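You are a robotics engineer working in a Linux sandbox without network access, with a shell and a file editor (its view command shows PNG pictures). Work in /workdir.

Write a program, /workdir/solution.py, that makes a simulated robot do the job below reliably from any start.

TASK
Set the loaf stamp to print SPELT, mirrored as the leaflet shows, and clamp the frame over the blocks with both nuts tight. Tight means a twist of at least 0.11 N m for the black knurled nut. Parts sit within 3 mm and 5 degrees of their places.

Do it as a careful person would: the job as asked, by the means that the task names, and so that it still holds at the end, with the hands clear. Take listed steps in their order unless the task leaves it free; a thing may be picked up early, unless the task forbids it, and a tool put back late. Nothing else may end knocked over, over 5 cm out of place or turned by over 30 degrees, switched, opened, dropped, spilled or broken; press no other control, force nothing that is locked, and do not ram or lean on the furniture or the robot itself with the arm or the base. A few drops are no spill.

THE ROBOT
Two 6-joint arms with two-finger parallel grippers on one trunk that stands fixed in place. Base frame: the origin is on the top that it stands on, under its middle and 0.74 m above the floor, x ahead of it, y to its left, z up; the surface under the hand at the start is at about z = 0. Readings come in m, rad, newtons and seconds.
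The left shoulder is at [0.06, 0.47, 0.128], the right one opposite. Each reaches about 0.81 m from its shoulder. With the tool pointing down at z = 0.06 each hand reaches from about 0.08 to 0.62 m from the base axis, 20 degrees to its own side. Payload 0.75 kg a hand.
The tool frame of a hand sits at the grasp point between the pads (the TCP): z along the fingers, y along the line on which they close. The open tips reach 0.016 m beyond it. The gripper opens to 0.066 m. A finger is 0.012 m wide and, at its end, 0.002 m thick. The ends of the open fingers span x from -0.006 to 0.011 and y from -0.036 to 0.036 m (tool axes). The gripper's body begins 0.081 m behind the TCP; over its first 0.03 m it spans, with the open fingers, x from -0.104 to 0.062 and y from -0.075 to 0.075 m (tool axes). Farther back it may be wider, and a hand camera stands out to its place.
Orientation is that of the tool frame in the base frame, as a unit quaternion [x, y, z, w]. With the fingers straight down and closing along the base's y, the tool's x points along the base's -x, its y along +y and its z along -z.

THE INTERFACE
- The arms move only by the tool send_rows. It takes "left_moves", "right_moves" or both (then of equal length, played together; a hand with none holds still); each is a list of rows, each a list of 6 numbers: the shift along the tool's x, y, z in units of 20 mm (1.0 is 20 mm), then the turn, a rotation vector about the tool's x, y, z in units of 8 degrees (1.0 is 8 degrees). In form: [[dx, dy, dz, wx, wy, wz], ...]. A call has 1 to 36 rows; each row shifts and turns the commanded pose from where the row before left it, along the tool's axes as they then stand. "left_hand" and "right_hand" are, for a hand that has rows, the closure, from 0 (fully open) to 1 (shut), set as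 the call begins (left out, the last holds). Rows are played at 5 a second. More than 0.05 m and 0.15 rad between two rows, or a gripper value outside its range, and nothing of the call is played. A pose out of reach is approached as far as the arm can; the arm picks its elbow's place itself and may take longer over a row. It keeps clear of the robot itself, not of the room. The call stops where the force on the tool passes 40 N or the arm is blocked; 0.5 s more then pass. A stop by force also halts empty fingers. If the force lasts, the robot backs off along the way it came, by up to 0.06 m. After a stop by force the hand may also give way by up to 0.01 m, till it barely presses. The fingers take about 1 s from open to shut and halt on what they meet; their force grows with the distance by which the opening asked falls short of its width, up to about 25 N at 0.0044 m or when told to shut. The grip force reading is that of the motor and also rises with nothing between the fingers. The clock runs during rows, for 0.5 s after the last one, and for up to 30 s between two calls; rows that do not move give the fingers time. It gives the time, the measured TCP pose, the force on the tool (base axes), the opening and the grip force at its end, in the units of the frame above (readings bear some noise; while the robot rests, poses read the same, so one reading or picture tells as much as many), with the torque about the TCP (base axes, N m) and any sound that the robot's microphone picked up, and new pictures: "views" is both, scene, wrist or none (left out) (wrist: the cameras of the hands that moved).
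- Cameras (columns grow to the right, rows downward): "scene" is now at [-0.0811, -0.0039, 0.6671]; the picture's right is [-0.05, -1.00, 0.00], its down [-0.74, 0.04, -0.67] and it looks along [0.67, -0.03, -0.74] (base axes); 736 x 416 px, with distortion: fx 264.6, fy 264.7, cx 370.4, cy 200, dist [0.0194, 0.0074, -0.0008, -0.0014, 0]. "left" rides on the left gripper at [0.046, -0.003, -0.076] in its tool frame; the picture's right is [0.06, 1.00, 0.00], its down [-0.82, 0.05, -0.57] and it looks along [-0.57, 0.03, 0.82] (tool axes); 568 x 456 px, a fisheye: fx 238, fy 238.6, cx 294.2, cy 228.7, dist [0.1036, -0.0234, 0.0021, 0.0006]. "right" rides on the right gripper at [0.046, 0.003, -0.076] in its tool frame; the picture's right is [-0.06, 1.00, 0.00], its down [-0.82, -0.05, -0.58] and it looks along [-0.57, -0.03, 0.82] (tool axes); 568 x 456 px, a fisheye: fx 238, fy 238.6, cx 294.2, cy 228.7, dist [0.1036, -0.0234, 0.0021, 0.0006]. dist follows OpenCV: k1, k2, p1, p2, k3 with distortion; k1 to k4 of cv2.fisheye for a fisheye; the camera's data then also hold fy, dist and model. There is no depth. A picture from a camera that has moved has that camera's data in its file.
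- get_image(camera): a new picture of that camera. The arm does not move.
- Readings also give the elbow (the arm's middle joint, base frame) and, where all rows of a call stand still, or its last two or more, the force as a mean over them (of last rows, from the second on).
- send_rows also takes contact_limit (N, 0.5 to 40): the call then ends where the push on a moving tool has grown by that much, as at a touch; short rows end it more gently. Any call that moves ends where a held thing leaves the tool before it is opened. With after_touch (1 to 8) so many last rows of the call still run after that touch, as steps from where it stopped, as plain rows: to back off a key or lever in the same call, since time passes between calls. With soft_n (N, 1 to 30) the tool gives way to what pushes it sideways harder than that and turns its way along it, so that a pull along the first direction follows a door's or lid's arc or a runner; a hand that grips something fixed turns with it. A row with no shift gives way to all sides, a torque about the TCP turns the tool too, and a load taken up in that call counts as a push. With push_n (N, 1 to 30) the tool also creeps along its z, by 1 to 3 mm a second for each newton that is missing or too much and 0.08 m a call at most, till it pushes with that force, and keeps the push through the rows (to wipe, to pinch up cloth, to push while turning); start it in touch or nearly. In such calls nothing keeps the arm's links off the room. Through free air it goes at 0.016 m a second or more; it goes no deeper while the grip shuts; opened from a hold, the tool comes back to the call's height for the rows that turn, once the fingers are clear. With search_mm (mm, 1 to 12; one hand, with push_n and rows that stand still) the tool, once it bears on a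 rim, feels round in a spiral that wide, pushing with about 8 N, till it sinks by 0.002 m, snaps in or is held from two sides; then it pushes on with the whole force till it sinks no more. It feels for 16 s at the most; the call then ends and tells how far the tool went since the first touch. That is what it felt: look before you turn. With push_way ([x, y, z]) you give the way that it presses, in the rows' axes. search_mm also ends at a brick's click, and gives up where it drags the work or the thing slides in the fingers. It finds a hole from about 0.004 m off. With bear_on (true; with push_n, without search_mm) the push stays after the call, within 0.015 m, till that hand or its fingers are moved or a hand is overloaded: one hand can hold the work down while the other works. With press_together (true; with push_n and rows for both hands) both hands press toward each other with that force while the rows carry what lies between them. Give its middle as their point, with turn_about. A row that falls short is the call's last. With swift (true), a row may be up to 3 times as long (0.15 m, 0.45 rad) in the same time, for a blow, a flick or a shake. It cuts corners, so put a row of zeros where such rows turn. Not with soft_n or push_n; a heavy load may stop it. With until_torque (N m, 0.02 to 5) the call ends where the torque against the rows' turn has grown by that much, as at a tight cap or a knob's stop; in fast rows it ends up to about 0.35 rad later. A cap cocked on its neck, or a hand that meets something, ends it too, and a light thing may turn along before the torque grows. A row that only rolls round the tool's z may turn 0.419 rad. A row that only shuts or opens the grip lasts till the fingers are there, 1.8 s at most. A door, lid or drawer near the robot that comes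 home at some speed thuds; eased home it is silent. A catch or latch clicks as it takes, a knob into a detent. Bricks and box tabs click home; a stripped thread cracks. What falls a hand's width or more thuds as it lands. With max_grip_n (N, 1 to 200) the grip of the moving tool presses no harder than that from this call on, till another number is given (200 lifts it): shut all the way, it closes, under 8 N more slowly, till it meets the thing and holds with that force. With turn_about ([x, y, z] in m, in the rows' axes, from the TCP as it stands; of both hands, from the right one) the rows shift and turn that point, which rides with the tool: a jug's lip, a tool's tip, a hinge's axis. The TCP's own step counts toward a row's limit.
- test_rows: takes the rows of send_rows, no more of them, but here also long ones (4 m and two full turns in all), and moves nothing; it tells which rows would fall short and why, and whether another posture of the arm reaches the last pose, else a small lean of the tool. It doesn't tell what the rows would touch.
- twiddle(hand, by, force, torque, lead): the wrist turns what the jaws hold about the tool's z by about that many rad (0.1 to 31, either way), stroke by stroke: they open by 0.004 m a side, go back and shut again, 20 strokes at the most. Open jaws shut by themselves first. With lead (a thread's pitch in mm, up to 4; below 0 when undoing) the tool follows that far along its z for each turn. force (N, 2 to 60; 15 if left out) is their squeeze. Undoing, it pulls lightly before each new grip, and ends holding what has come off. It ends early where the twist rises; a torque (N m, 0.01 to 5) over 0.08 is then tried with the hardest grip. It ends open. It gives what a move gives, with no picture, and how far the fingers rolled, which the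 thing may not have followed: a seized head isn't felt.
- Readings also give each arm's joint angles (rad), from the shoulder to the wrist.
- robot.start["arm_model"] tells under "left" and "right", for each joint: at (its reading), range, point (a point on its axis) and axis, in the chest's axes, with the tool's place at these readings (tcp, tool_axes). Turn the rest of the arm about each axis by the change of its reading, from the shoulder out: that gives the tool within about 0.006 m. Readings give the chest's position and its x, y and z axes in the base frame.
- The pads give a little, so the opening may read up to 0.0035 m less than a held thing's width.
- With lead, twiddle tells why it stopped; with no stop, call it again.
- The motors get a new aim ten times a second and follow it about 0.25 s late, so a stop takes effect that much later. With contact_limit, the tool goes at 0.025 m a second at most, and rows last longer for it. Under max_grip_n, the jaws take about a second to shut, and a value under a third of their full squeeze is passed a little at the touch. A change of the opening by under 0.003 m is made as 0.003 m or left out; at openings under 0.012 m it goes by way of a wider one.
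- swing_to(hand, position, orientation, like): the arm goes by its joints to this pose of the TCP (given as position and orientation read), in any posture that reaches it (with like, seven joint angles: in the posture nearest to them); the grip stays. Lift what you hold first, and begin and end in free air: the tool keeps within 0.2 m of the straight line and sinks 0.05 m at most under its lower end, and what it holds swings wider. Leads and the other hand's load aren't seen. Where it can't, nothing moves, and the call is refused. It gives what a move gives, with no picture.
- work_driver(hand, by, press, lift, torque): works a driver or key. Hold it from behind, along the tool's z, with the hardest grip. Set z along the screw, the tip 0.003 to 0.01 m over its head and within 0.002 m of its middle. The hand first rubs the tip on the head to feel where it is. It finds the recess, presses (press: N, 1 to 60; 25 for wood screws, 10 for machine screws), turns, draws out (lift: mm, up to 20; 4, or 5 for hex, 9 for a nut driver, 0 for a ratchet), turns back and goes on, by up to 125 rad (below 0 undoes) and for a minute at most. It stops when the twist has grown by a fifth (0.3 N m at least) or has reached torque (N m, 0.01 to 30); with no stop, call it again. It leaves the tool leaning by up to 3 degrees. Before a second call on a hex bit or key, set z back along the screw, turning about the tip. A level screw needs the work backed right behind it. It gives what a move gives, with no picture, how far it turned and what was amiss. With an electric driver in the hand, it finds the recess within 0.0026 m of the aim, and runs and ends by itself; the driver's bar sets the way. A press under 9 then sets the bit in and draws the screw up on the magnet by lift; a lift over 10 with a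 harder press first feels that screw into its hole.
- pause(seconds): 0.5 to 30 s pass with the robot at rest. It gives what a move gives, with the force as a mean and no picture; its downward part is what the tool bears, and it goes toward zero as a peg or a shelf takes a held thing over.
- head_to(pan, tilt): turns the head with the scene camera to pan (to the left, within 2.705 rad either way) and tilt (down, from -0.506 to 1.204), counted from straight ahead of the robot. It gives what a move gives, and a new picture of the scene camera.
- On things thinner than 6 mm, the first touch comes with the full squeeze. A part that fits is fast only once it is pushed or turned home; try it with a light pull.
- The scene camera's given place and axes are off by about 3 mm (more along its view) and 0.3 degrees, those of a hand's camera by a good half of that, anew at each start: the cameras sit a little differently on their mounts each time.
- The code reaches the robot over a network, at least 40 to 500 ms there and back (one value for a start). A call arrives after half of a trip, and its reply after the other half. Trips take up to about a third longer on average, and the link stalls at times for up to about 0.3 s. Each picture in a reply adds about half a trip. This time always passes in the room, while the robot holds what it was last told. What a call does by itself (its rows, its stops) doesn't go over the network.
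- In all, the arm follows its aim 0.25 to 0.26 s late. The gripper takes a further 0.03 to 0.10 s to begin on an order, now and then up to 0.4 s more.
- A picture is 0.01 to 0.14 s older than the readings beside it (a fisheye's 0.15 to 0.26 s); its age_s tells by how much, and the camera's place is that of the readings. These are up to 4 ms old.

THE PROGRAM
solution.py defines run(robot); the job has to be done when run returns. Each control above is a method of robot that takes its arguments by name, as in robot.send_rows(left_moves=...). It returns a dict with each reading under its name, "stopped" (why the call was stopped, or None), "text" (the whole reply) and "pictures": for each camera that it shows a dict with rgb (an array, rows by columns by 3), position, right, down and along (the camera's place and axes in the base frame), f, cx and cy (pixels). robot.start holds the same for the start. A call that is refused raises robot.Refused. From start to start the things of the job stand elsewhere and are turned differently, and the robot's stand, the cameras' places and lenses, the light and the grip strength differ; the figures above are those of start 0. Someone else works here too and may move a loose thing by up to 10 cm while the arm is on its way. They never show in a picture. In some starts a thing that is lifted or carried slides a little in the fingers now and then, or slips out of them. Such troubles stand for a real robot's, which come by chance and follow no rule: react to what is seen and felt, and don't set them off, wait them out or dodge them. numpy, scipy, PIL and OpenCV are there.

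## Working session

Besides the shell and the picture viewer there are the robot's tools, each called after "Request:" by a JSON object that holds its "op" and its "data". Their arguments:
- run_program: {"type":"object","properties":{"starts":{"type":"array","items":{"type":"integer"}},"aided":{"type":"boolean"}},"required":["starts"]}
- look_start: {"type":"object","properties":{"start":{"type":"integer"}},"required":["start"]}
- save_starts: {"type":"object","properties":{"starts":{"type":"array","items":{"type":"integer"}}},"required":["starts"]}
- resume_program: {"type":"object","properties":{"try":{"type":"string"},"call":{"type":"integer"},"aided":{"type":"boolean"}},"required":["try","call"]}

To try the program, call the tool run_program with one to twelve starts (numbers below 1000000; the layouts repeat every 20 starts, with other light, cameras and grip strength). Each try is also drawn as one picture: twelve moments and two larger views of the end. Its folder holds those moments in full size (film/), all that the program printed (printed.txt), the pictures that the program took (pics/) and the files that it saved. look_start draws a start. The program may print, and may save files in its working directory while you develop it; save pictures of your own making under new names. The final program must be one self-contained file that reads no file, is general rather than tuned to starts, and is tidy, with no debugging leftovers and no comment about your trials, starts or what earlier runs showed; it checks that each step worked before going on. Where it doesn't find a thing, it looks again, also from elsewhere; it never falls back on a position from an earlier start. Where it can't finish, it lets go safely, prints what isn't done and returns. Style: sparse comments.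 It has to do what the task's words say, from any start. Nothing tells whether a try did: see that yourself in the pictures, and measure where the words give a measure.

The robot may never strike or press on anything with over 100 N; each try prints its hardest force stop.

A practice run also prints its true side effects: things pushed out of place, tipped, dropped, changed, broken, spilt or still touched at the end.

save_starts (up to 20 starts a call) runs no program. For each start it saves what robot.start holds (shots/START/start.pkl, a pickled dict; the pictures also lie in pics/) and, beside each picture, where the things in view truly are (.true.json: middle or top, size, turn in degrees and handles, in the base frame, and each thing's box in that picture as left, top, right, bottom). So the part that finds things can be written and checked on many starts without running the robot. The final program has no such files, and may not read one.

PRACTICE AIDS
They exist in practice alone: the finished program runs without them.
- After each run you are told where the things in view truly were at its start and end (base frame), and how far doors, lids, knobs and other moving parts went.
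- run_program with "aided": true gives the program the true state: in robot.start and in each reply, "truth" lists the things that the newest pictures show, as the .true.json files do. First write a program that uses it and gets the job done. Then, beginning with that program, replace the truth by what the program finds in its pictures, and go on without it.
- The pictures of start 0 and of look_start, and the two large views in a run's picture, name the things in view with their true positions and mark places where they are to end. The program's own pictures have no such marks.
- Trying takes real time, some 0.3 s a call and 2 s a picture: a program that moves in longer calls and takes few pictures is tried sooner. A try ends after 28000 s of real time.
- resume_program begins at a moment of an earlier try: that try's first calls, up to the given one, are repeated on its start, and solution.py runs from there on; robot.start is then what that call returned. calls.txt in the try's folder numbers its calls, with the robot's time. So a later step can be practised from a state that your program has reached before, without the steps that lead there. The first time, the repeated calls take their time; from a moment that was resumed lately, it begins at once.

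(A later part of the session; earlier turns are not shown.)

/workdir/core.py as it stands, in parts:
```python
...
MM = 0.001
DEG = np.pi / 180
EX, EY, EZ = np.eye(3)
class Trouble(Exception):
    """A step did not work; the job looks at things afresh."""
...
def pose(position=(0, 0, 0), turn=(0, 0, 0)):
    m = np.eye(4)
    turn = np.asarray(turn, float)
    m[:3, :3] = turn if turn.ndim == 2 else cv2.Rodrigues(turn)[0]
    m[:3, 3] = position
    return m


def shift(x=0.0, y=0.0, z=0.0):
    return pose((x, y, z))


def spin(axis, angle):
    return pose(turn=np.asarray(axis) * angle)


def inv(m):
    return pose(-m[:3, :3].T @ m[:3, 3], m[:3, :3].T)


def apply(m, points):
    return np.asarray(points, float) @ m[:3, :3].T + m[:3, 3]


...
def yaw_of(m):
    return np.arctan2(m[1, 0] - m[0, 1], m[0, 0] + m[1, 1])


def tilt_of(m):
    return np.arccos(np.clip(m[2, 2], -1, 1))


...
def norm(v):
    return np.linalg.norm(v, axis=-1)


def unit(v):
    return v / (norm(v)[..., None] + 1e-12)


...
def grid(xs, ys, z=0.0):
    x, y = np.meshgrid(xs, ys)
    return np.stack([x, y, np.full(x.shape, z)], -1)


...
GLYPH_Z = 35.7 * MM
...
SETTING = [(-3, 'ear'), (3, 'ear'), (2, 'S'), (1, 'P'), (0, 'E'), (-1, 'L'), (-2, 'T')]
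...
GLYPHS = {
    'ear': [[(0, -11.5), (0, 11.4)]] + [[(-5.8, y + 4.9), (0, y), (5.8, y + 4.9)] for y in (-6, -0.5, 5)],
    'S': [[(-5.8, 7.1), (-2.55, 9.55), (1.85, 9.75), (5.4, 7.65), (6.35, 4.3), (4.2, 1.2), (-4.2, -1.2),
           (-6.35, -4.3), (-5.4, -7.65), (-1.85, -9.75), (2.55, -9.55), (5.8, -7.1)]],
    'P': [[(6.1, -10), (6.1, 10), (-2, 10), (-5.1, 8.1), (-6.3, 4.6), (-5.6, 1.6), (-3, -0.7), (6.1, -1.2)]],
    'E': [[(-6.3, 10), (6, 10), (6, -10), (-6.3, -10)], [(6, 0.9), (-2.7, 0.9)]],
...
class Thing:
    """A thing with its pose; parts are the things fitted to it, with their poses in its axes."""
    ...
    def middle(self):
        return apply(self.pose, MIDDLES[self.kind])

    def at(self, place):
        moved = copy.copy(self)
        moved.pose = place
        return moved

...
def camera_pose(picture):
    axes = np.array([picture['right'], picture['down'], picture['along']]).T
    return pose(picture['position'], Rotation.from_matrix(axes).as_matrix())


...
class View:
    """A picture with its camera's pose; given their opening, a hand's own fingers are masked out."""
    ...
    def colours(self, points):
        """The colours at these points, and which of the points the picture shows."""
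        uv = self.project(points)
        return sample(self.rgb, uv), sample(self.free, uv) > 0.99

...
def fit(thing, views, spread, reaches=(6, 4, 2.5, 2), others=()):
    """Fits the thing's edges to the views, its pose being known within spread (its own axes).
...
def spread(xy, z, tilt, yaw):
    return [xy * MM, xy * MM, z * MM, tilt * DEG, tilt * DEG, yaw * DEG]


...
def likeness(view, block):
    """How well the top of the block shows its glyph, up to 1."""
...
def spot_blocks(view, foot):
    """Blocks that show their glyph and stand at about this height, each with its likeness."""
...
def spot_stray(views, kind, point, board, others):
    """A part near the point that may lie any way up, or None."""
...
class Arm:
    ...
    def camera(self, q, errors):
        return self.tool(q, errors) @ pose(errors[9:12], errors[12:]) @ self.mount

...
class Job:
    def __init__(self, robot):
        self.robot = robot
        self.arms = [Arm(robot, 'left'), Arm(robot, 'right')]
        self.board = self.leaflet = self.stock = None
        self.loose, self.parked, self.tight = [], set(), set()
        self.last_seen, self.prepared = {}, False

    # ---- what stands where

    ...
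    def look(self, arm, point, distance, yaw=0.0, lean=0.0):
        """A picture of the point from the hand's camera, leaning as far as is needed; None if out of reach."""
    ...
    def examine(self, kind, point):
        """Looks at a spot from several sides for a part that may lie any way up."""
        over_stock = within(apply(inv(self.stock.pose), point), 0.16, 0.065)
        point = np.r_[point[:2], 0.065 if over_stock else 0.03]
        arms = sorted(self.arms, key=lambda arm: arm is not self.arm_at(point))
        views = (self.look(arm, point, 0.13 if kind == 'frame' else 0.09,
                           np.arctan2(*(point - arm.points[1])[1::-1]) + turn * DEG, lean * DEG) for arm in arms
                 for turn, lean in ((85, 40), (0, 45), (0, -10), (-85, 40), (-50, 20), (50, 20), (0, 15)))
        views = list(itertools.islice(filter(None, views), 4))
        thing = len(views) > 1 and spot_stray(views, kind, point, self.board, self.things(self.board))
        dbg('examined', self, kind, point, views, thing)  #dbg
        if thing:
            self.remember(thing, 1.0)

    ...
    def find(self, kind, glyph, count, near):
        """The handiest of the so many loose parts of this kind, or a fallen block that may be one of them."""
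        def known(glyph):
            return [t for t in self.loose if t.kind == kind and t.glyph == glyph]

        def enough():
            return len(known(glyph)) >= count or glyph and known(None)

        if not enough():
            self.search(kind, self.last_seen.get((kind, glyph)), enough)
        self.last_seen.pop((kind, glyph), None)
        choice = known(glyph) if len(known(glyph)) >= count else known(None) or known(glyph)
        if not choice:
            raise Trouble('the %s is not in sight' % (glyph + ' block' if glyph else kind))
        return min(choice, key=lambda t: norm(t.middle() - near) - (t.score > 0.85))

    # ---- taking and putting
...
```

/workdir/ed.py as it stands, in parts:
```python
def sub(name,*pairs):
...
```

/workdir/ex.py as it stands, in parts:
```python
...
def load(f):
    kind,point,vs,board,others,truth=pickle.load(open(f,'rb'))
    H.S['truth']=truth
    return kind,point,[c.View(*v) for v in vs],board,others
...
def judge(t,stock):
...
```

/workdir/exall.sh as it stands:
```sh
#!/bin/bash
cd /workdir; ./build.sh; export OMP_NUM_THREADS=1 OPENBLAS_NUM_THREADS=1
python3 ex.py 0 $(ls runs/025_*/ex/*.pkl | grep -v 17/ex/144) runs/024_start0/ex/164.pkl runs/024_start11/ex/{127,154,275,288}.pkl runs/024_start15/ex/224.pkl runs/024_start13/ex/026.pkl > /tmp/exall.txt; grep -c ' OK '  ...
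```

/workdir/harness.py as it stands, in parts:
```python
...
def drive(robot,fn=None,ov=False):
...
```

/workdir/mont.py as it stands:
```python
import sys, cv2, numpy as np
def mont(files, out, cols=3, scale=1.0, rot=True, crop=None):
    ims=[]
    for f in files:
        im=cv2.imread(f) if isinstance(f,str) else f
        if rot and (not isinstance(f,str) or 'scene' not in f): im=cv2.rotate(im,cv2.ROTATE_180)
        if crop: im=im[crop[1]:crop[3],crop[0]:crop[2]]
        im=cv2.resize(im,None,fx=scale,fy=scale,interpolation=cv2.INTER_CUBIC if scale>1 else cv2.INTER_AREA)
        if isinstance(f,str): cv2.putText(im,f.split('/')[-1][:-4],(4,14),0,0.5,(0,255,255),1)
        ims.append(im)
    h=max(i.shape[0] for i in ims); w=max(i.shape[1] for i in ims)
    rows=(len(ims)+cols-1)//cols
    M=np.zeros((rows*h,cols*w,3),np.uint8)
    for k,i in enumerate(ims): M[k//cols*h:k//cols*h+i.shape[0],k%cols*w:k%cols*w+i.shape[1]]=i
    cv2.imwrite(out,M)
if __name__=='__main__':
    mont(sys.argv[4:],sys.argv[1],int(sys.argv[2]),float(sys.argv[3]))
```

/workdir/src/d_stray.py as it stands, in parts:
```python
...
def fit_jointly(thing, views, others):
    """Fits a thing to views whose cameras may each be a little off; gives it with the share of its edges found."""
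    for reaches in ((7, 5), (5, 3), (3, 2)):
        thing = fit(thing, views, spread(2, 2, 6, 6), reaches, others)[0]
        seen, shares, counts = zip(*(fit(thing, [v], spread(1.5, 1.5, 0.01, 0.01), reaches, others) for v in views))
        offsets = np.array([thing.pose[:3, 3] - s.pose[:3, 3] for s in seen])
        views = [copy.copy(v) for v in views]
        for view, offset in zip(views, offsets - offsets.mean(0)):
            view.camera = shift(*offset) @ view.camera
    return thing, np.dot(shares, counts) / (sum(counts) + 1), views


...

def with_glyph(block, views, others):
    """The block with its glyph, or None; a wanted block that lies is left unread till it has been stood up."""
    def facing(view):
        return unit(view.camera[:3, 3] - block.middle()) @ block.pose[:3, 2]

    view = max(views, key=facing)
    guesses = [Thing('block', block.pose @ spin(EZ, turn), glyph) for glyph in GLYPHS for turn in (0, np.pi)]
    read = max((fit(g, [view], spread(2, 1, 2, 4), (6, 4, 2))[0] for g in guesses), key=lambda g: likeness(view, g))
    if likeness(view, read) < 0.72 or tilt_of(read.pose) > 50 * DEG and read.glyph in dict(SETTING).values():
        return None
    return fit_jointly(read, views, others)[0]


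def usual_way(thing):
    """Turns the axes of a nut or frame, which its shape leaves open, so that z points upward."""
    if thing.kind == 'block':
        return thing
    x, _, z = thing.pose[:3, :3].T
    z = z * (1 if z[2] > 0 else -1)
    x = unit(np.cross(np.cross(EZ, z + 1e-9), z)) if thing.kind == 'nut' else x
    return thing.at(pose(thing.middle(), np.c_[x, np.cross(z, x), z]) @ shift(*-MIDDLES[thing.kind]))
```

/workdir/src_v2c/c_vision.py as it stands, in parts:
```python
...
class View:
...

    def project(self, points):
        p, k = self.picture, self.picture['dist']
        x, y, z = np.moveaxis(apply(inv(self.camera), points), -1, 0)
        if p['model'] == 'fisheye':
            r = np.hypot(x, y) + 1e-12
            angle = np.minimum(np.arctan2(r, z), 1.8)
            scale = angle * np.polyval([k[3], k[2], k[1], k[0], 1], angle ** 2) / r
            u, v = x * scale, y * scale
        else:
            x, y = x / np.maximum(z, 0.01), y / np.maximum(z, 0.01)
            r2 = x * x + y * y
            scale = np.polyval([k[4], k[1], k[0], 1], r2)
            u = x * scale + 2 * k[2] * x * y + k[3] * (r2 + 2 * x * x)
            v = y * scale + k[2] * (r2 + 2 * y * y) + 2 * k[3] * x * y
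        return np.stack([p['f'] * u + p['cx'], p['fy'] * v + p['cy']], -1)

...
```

```bash
cat /tmp/bash_jobs.1000/7a1017b51bbb/stdout | tail -82 | cut -c1-130
```

```text
25_19/056 block 4 19s BAD None None  | true at [] 
26_0/046 block 4 7s OK  ear wheat-ear d[-2.  2.  0.] yaw 0 tilt 26/26  | true at [6, 18, 32] 
26_11/129 block 4 7s OK  None letter-t  d[0. 0. 0.] yaw -0 tilt 96/100 0.91 0.73 -0.22 | true at [0, 2] 
26_11/142 block 4 15s OK  None letter-t  d[0. 0. 1.] yaw -0 tilt 99/100 0.98 0.66 0.39 | true at [0, 1, 35] 
26_11/155 block 4 14s OK  None letter-t  d[ 0. -0.  0.] yaw -0 tilt 98/100 0.99 0.64 0.40 | true at [0, 2, 40] 
26_11/168 block 4 22s OK  None letter-t  d[-0.  0.  1.] yaw 0 tilt 98/100 0.99 0.64 0.40 | true at [0, 2, 3] 
26_11/181 block 4 15s OK  None letter-t  d[ 0. -0.  0.] yaw -0 tilt 98/100 1.01 0.67 0.39 | true at [0, 2, 14] 
26_11/194 block 4 14s OK  None letter-t  d[-0. -0.  0.] yaw 0 tilt 98/100 0.99 0.66 0.39 | true at [0, 2, 40] 
26_11/209 block 4 14s OK  None letter-t  d[-0. -0.  1.] yaw 0 tilt 99/100 0.93 0.65 0.39 | true at [0, 2, 31] 
26_11/222 block 4 22s OK  None letter-t  d[ 0. -0.  1.] yaw 1 tilt 98/100 1.02 0.62 0.40 | true at [0, 2, 40] 
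26_11/235 block 4 15s OK  None letter-t  d[-1.  1.  0.] yaw -0 tilt 98/100 0.99 0.65 0.39 | true at [0, 2, 36] 
26_11/248 block 4 15s OK  None letter-t  d[1. 0. 0.] yaw 1 tilt 98/100 0.97 0.64 0.40 | true at [0, 2, 36] 
26_11/261 block 4 14s OK  None letter-t  d[-0.  0.  1.] yaw 0 tilt 99/100 1.00 0.67 0.39 | true at [0, 2, 33] 
26_11/274 block 4 15s OK  None letter-t  d[0. 0. 0.] yaw -0 tilt 99/100 0.99 0.65 0.38 | true at [0, 37, 40] 
26_11/292 block 4 15s OK  None letter-t  d[-1.  2.  1.] yaw 0 tilt 98/100 1.00 0.66 0.38 | true at [0, 2, 38] 
26_11/305 block 4 14s OK  None letter-t  d[-0.  1.  0.] yaw 0 tilt 99/100 1.00 0.68 0.38 | true at [0, 1, 36] 
26_11/318 block 4 14s OK  None letter-t  d[-0.  1.  0.] yaw 0 tilt 98/100 1.02 0.65 0.40 | true at [0, 2, 40] 
26_11/332 block 4 14s OK  None letter-t  d[-1.  1.  1.] yaw -0 tilt 98/100 1.01 0.67 0.39 | true at [0, 2, 34] 
26_11/345 block 4 14s OK  None letter-t  d[-0.  1.  1.] yaw -0 tilt 99/100 0.99 0.66 0.38 | true at [0, 2, 3] 
26_11/358 block 4 15s OK  None letter-t  d[0. 1. 1.] yaw -0 tilt 99/100 0.99 0.67 0.38 | true at [0, 2, 8] 
26_11/373 block 4 15s OK  None letter-t  d[-0.  1.  0.] yaw 0 tilt 98/100 1.00 0.65 0.41 | true at [0, 2, 40] 
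26_11/386 block 4 15s OK  None letter-t  d[0. 1. 1.] yaw 0 tilt 99/100 1.00 0.68 0.38 | true at [0, 2, 3] 
26_11/399 block 4 15s OK  None letter-t  d[-0.  2. -0.] yaw 0 tilt 98/100 1.00 0.65 0.41 | true at [0, 3, 34] 
26_11/412 block 4 14s OK  None letter-t  d[-0.  1.  1.] yaw 0 tilt 98/100 0.92 0.68 0.40 | true at [0, 2, 40] 
26_11/426 block 4 14s OK  None letter-t  d[-1.  1.  1.] yaw -0 tilt 99/100 0.98 0.67 0.37 | true at [0, 1, 40] 
26_11/439 block 4 14s OK  None letter-t  d[0. 1. 0.] yaw -0 tilt 98/100 0.97 0.66 0.39 | true at [0, 40, 42] 
26_11/454 block 4 14s OK  None letter-t  d[-0.  1.  0.] yaw 0 tilt 99/100 0.97 0.68 0.38 | true at [0, 2, 40] 
26_11/467 block 4 14s OK  None letter-t  d[-0.  1.  1.] yaw 0 tilt 99/100 1.00 0.65 0.39 | true at [0, 1, 38] 
26_11/481 block 4 14s OK  None letter-t  d[0. 1. 0.] yaw 0 tilt 98/100 1.00 0.65 0.39 | true at [0, 3, 36] 
26_11/494 block 4 21s OK  None letter-t  d[ 0.  2. -0.] yaw 0 tilt 98/100 1.01 0.63 0.40 | true at [0, 1, 40] 
26_11/507 block 4 14s OK  None letter-t  d[0. 2. 1.] yaw 0 tilt 99/100 0.98 0.66 0.39 | true at [0, 1, 3] 
26_11/520 block 4 14s OK  None letter-t  d[0. 2. 1.] yaw 0 tilt 99/100 1.01 0.65 0.39 | true at [0, 2, 37] 
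26_11/537 block 4 15s OK  None letter-t  d[-1.  1.  0.] yaw 0 tilt 98/100 1.02 0.66 0.40 | true at [0, 40] 
26_11/550 block 4 14s OK  None letter-t  d[-0.  1.  0.] yaw -0 tilt 98/100 0.98 0.65 0.39 | true at [0, 2, 3] 
26_11/564 block 4 15s OK  None letter-t  d[-1.  1.  1.] yaw 0 tilt 99/100 1.00 0.67 0.38 | true at [0, 1, 40] 
26_11/577 block 4 15s OK  None letter-t  d[0. 1. 1.] yaw 0 tilt 99/100 1.00 0.66 0.38 | true at [0, 1, 33] 
26_11/590 block 4 22s OK  None letter-t  d[-0.  1.  1.] yaw 1 tilt 98/100 1.00 0.63 0.39 | true at [0, 2, 3] 
26_11/605 block 4 21s OK  None letter-t  d[0. 1. 0.] yaw 0 tilt 98/100 1.01 0.63 0.38 | true at [0, 2, 40] 
26_11/620 block 4 14s OK  None letter-t  d[-1.  1.  1.] yaw -0 tilt 99/100 1.00 0.67 0.39 | true at [0, 2, 36] 
26_11/633 block 4 14s OK  None letter-t  d[-0.  1.  1.] yaw -0 tilt 98/100 0.99 0.65 0.38 | true at [0, 2, 37] 
26_11/646 block 4 14s OK  None letter-t  d[0. 1. 0.] yaw -0 tilt 99/100 1.00 0.66 0.38 | true at [0, 1, 39] 
26_11/659 block 4 14s OK  None letter-t  d[-0.  2.  1.] yaw 0 tilt 99/100 1.00 0.65 0.37 | true at [0, 2, 38] 
26_11/672 block 4 14s OK  None letter-t  d[0. 1. 1.] yaw -0 tilt 98/100 0.99 0.65 0.38 | true at [0, 2, 40] 
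26_11/685 block 4 14s OK  None letter-t  d[-1.  0.  1.] yaw 0 tilt 99/100 0.99 0.66 0.39 | true at [0, 2, 40] 
26_11/701 block 4 14s OK  None letter-t  d[ 1.  1. -0.] yaw -1 tilt 98/100 0.99 0.65 0.40 | true at [0, 2, 40] 
26_11/715 block 4 14s OK  None letter-t  d[ 1.  1. -0.] yaw 0 tilt 98/100 0.99 0.68 0.39 | true at [0, 2, 32] 
26_11/728 block 4 15s OK  None letter-t  d[-0.  1.  0.] yaw -0 tilt 98/100 1.00 0.66 0.39 | true at [0, 2, 3] 
26_11/741 block 4 14s OK  None letter-t  d[-0.  1. -0.] yaw -1 tilt 98/100 1.00 0.66 0.40 | true at [0, 2, 30] 
26_11/754 block 4 15s OK  None letter-t  d[-0.  1.  1.] yaw 0 tilt 99/100 0.97 0.64 0.38 | true at [0, 1, 34] 
26_11/767 block 4 15s OK  None letter-t  d[0. 1. 0.] yaw 1 tilt 98/100 0.99 0.68 0.38 | true at [0, 2, 34] 
26_11/784 block 4 15s OK  None letter-t  d[0. 1. 1.] yaw -0 tilt 99/100 1.01 0.67 0.39 | true at [0, 1, 36] 
26_11/797 block 4 15s OK  None letter-t  d[-0.  2.  0.] yaw 0 tilt 98/100 0.99 0.65 0.39 | true at [0, 2, 3] 
26_15/106 block 4 5s BAD None None  | true at [] 
26_15/110 block 4 4s BAD None None  | true at [] 
26_15/114 block 4 5s BAD None None  | true at [] 
26_15/118 block 4 5s BAD None None  | true at [] 
26_15/122 block 4 4s BAD None None  | true at [] 
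26_15/148 block 4 5s BAD None None  | true at [] 
26_15/152 block 4 5s BAD None None  | true at [] 
26_15/156 block 4 4s OK  L letter-l  d[-0. -0. -1.] yaw -0 tilt 0/0  | true at [2] 
26_15/161 block 4 13s OK  None letter-e  d[0. 0. 2.] yaw -40 tilt 88/90 0.92 0.69 -0.17 | true at [0, 2, 3] 
27_11/134 block 4 4s BAD None None  | true at [] 
27_11/139 block 4 7s OK  None letter-t  d[ 1. -0.  0.] yaw -1 tilt 96/100 0.87 0.76 -0.29 | true at [0, 6, 10] 
27_11/155 block 4 15s OK  None letter-t  d[-0. -1.  1.] yaw -1 tilt 99/100 0.89 0.69 0.48 | true at [0, 1, 5] 
27_15/097 block 4 7s OK  None letter-e  d[-1.  1.  2.] yaw -33 tilt 86/90 0.93 0.73 -0.03 | true at [0, 4, 7] 
27_15/110 block 4 7s OK  None letter-e  d[-2. -1.  0.] yaw -8 tilt 91/90 1.11 0.73 0.33 | true at [0, 6, 10] 
30_10/113 block 4 8s OK  L letter-l  d[-0. -1.  1.] yaw 0 tilt 2/0  | true at [5, 9, 15] 
30_17/074 block 4 4s BAD None None  | true at [] 
30_17/092 block 4 7s OK  P letter-p  d[-1.  0. -2.] yaw 0 tilt 0/0  | true at [0, 8] 
30_9/042 block 4 16s OK  None wheat-ear d[-1.  0. -1.] yaw 1 tilt 98/100 1.04 0.66 0.53 | true at [0, 34, 40] 
32_12/110 block 4 8s OK  E letter-e  d[-1.  0. -1.] yaw 1 tilt 22/23  | true at [13] 
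32_13/081 block 4 23s BAD None None  | true at [] 
32_13/132 block 3 4s BAD None None  | true at [] 
32_13/172 block 3 5s BAD None None  | true at [] 
32_13/284 block 3 4s BAD None None  | true at [] 
32_13/323 block 3 4s BAD None None  | true at [] 
32_13/399 block 3 4s BAD None None  | true at [] 
32_13/438 block 3 4s BAD None None  | true at [] 
32_6/135 block 4 9s OK  T letter-t  d[ 1. -0. -0.] yaw 0 tilt 20/21  | true at [33] 
32_7/068 block 4 22s OK  None letter-s  d[ 2. -1.  0.] yaw 2 tilt 78/79 0.88 0.64 0.32 | true at [0, 1, 40] 
32_7/081 block 4 8s BAD None None  | true at [] 
32_7/085 block 4 21s OK  None letter-s  d[-0.  2.  0.] yaw 1 tilt 94/100 0.93 0.61 0.25 | true at [0, 1, 40] 
```

```bash
cd /workdir && export OMP_NUM_THREADS=1 && cat > /tmp/d1.py <<'E'
import sys; sys.path.insert(0,'/workdir')
import ex, core as c, numpy as np
from core import *
kind,point,views,board,others=ex.load(sys.argv[1]); stock=[o for o in others if o.kind=='stock'][0]
hyp=[]; c.dbg=lambda w,views,t,*a:hyp.append((t,a))
old=c.with_glyph
def wg(block,views,others):
    print('best',ex.judge(block,stock))
    for view in views:
        f=unit(view.camera[:3, 3] - block.middle()) @ block.pose[:3, 2]
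        gs=[Thing('block', block.pose @ spin(EZ, turn), glyph) for glyph in GLYPHS for turn in (0, np.pi)]
        r=max((fit(g, [view], spread(2, 1, 2, 4), (6, 4, 2))[0] for g in gs), key=lambda g: likeness(view, g))
        print('  facing %.2f'%f,r.glyph,'%.2f'%likeness(view,r),ex.judge(r,stock))
    return old(block,views,others)
c.with_glyph=wg
c.spot_stray(views,kind,point,board,others)
for v in views:
    for foot in (.012,.025,.04):
        print(foot,[(round(s,2),b.glyph,ex.judge(b,stock)[1]) for s,b in spot_blocks(v,foot) if norm(b.middle()-point)<.03])
E
python3 /tmp/d1.py runs/032_start13/ex/081.pkl
```

```text
best (np.False_, 'letter-p  d[ 1. -0.  4.] yaw -2 tilt 9/19')
  facing 0.69 P 0.76 (np.False_, 'letter-p  d[2. 0. 3.] yaw -3 tilt 11/19')
  facing 0.53 Y 0.49 (np.False_, 'letter-p  d[1. 1. 5.] yaw 1 tilt 9/19')
  facing 0.95 E 0.37 (np.False_, 'letter-p  d[ 0. -2.  4.] yaw 0 tilt 12/19')
  facing 0.74 T 0.37 (np.False_, 'letter-p  d[ 1. -1.  5.] yaw -2 tilt 10/19')
best (np.False_, 'letter-p  d[ 0. -1.  3.] yaw -1 tilt 7/19')
  facing 0.72 P 0.71 (np.False_, 'letter-p  d[ 2. -0.  2.] yaw -3 tilt 9/19')
  facing 0.56 T 0.40 (np.False_, 'letter-p  d[ 1. -1.  3.] yaw 1 tilt 7/19')
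  facing 0.96 P 0.51 (np.False_, 'letter-p  d[ 1. -2.  4.] yaw 1 tilt 12/19')
  facing 0.72 T 0.34 (np.False_, 'letter-p  d[ 1. -1.  4.] yaw -2 tilt 9/19')
best (np.False_, 'letter-p  d[ 0. -1.  3.] yaw -1 tilt 7/19')
  facing 0.72 P 0.71 (np.False_, 'letter-p  d[ 2. -0.  2.] yaw -3 tilt 9/19')
  facing 0.56 T 0.40 (np.False_, 'letter-p  d[ 1. -1.  3.] yaw 1 tilt 7/19')
  facing 0.96 P 0.51 (np.False_, 'letter-p  d[ 1. -2.  4.] yaw 1 tilt 12/19')
  facing 0.72 T 0.34 (np.False_, 'letter-p  d[ 1. -1.  4.] yaw -2 tilt 9/19')
0.012 []
0.025 []
0.04 []
0.012 []
0.025 []
0.04 []
0.012 []
0.025 [(np.float64(0.9), 'P', 'letter-p  d[  9.  -2. -14.] yaw 4 tilt 0/19')]
0.04 [(np.float64(0.82), 'P', 'letter-p  d[ 6.  0. -1.] yaw 1 tilt 0/19')]
0.012 []
0.025 []
0.04 [(np.float64(0.85), 'P', 'letter-p  d[8. 1. 0.] yaw 11 tilt 0/19'), (np.float64(0.9), 'S', 'letter-s  d[4. 3. 4.] yaw -1 tilt 0/0')]
```

```bash
cd /workdir && python3 - <<'E'
from ed import sub
sub('d_stray.py',
("def with_glyph(block, views, others):","def usual_way(thing):"),
'''def with_glyph(block, views, others):
    """The block with its glyph, or None; a wanted block that lies is left unread till it has been stood up."""
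    reads = [(score, read.at(block.pose @ read.pose)) for view in views
             for score, read in spot_blocks(view.moved(inv(block.pose)), 0) if norm(read.pose[:3, 3]) < 12 * MM]
    if not reads:
        return None
    read = fit_jointly(max(reads, key=lambda r: r[0])[1], views, others)[0]
    return read if tilt_of(read.pose) < 50 * DEG or read.glyph not in dict(SETTING).values() else None


''',
"""        views = [copy.copy(v) for v in views]
        for view, offset in zip(views, offsets - offsets.mean(0)):
            view.camera = shift(*offset) @ view.camera
""",
"""        views = [view.moved(shift(*offset)) for view, offset in zip(views, offsets - offsets.mean(0))]
""")
sub('c_vision.py',
"    def project(self, points):",
"""    def moved(self, by):
        view = copy.copy(self)
        view.camera = by @ self.camera
        return view

    def project(self, points):""")
E
./build.sh; export OMP_NUM_THREADS=1 OPENBLAS_NUM_THREADS=1; python3 ex.py 0 runs/032_start13/ex/081.pkl runs/032_start6/ex/135.pkl runs/032_start12/ex/110.pkl runs/026_start0/ex/046.pkl runs/030_start10/ex/113.pkl runs/030_start17/ex/092.pkl; ./exall.sh
```

```text
32_13/081 block 4 8s OK  P letter-p  d[3. 2. 1.] yaw 0 tilt 16/19  | true at [] 
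32_6/135 block 4 9s OK  T letter-t  d[ 1. -0. -0.] yaw 0 tilt 20/21  | true at [33] 
32_12/110 block 4 9s OK  E letter-e  d[-1.  0. -1.] yaw 1 tilt 22/23  | true at [13] 
26_0/046 block 4 8s OK  ear wheat-ear d[-2.  2.  0.] yaw 0 tilt 26/26  | true at [6, 18, 32] 
30_10/113 block 4 8s OK  L letter-l  d[-0. -1.  1.] yaw 0 tilt 2/0  | true at [5, 9, 15] 
30_17/092 block 4 8s OK  P letter-p  d[-1.  0. -2.] yaw 0 tilt 0/0  | true at [0, 8] 
46
25_19/056 block 4 21s BAD None None  | true at [] 
```

```bash
cd /workdir && python3 - <<'E'
from ed import sub
sub('f_job.py',
"""        self.last_seen.pop((kind, glyph), None)
        choice = known(glyph) if len(known(glyph)) >= count else known(None) or known(glyph)
        if not choice:
            raise Trouble('the %s is not in sight' % (glyph + ' block' if glyph else kind))
""",
"""        choice = known(glyph) if len(known(glyph)) >= count else known(None) or known(glyph)
        if not choice:
            raise Trouble('the %s is not in sight' % (glyph + ' block' if glyph else kind))
        self.last_seen.pop((kind, glyph), None)
""",
"""        views = (self.look(arm, point, 0.13 if kind == 'frame' else 0.09,
                           np.arctan2(*(point - arm.points[1])[1::-1]) + turn * DEG, lean * DEG) for arm in arms
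""",
"""        aside = next(self.asides)
        views = (self.look(arm, point, 0.13 if kind == 'frame' else 0.09,
                           np.arctan2(*(point - arm.points[1])[1::-1]) + (turn + aside) * DEG, lean * DEG) for arm in arms
""",
"        self.last_seen, self.prepared = {}, False\n",
"        self.last_seen, self.prepared = {}, False\n        self.asides = itertools.cycle((0, 10, -10, 20, -20))  # so that no second look is the same as the first\n")
E
./build.sh; cat > /tmp/s_sym.py <<'E'
import sys,glob,pickle,os; sys.path.insert(0,'/workdir')
import harness as H, core as c, numpy as np, cv2
from core import *
# S block seen from close, oriented by the true turn; mean top picture
tops=[]
for d in sys.argv[1:]:
    start,log=pickle.load(open(d+'/rec.pkl','rb'))
    for name,kw,r in log:
        if isinstance(r,tuple): continue
        S=[t for t in r.get('truth',[]) or [] if 'letter-s' in t['name']]
        for cam,p in (r.get('pictures') or {}).items():
            if cam=='scene' or not S or S[0]['tilt']>2: continue
            t=S[0]; cp=camera_pose(p)
            if norm(cp[:3,3]-t['centre'])>.16: continue
            v=View(p,cp,cp,None)
            for s,b in spot_blocks(v,t['centre'][2]-.0187):
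                if b.glyph=='S' and s>.85:
                    dy=(yaw_of(b.pose)/DEG-t['yaw']+180)%360-180
                    if abs(dy)>90: b=b.at(b.pose@spin(EZ,np.pi))
                    if min(abs(dy),180-abs(dy))>12: continue
                    b=fit(b,[v],spread(2,2,3,3),(3,2,2))[0]
                    cells=grid(np.arange(-14,14.01,.125)*MM,np.arange(17,-17.01,-.125)*MM,GLYPH_Z)
                    rgb,seen=v.colours(apply(b.pose,cells))
                    if unit(cp[:3,3]-b.pose[:3,3])[2]>.8: tops.append(rgb[...,0]/np.percentile(rgb[...,0],80))
print(len(tops)); m=np.mean(tops,0); d=m-m[::-1,::-1]
print('max asym',np.abs(d[30:-30,25:-25]).max())
cv2.imwrite('/tmp/m.png',cv2.resize(np.uint8(np.clip(np.hstack([m*200,m[::-1,::-1]*200,128+d*400]),0,255)),None,fx=1.6,fy=1.6))
E
OMP_NUM_THREADS=1 python3 /tmp/s_sym.py runs/028_start*
```

```text
26
max asym 0.09118301
```

View /tmp/m.png

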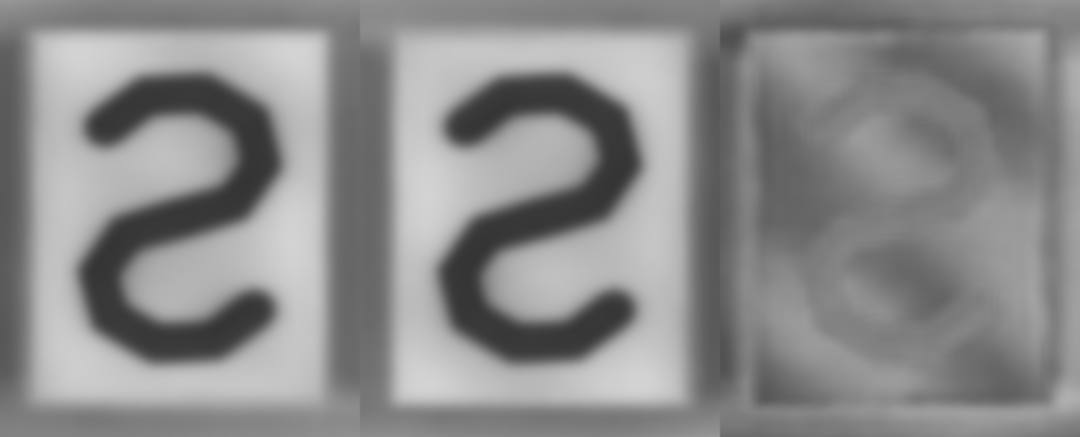

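```bash
cd /workdir && cat > faulty.py <<'E'
import sys
sys.path.insert(0,'/workdir')
import harness as H, core as c, numpy as np
def run(robot):
    g=np.random.default_rng(int(robot.start['pictures']['scene']['rgb'].sum())%100000+1)
    F=[dict(what='drop',name='frame',calls=g.choice([1,1,1,2]),at=g.uniform(.3,1))]
    for n in g.choice(['ear','S','P','E','L','T'],2,replace=False): F+=[dict(what='drop',name=str(n),calls=g.choice([1,1,1,2]),at=g.random())]
    F+=[dict(what='drop',name='nut',calls=g.choice([1,1,2,3,4]),at=g.random())]
    if g.random()<.5: F+=[dict(what='stock',name=str(g.choice(['ear','S','P','E','L','T','frame','nut'])),by=c.shift(*g.uniform(-1,1,2)*[.05,.03])@c.spin(c.EZ,g.uniform(-.2,.2)))]
    H.S['faults']=F
    H.drive(robot)
    for l in H.OUT:
        if 'INJECT' in l: print(l[:150])
E
cp faulty.py solution.py
```

```text
(no output)
```

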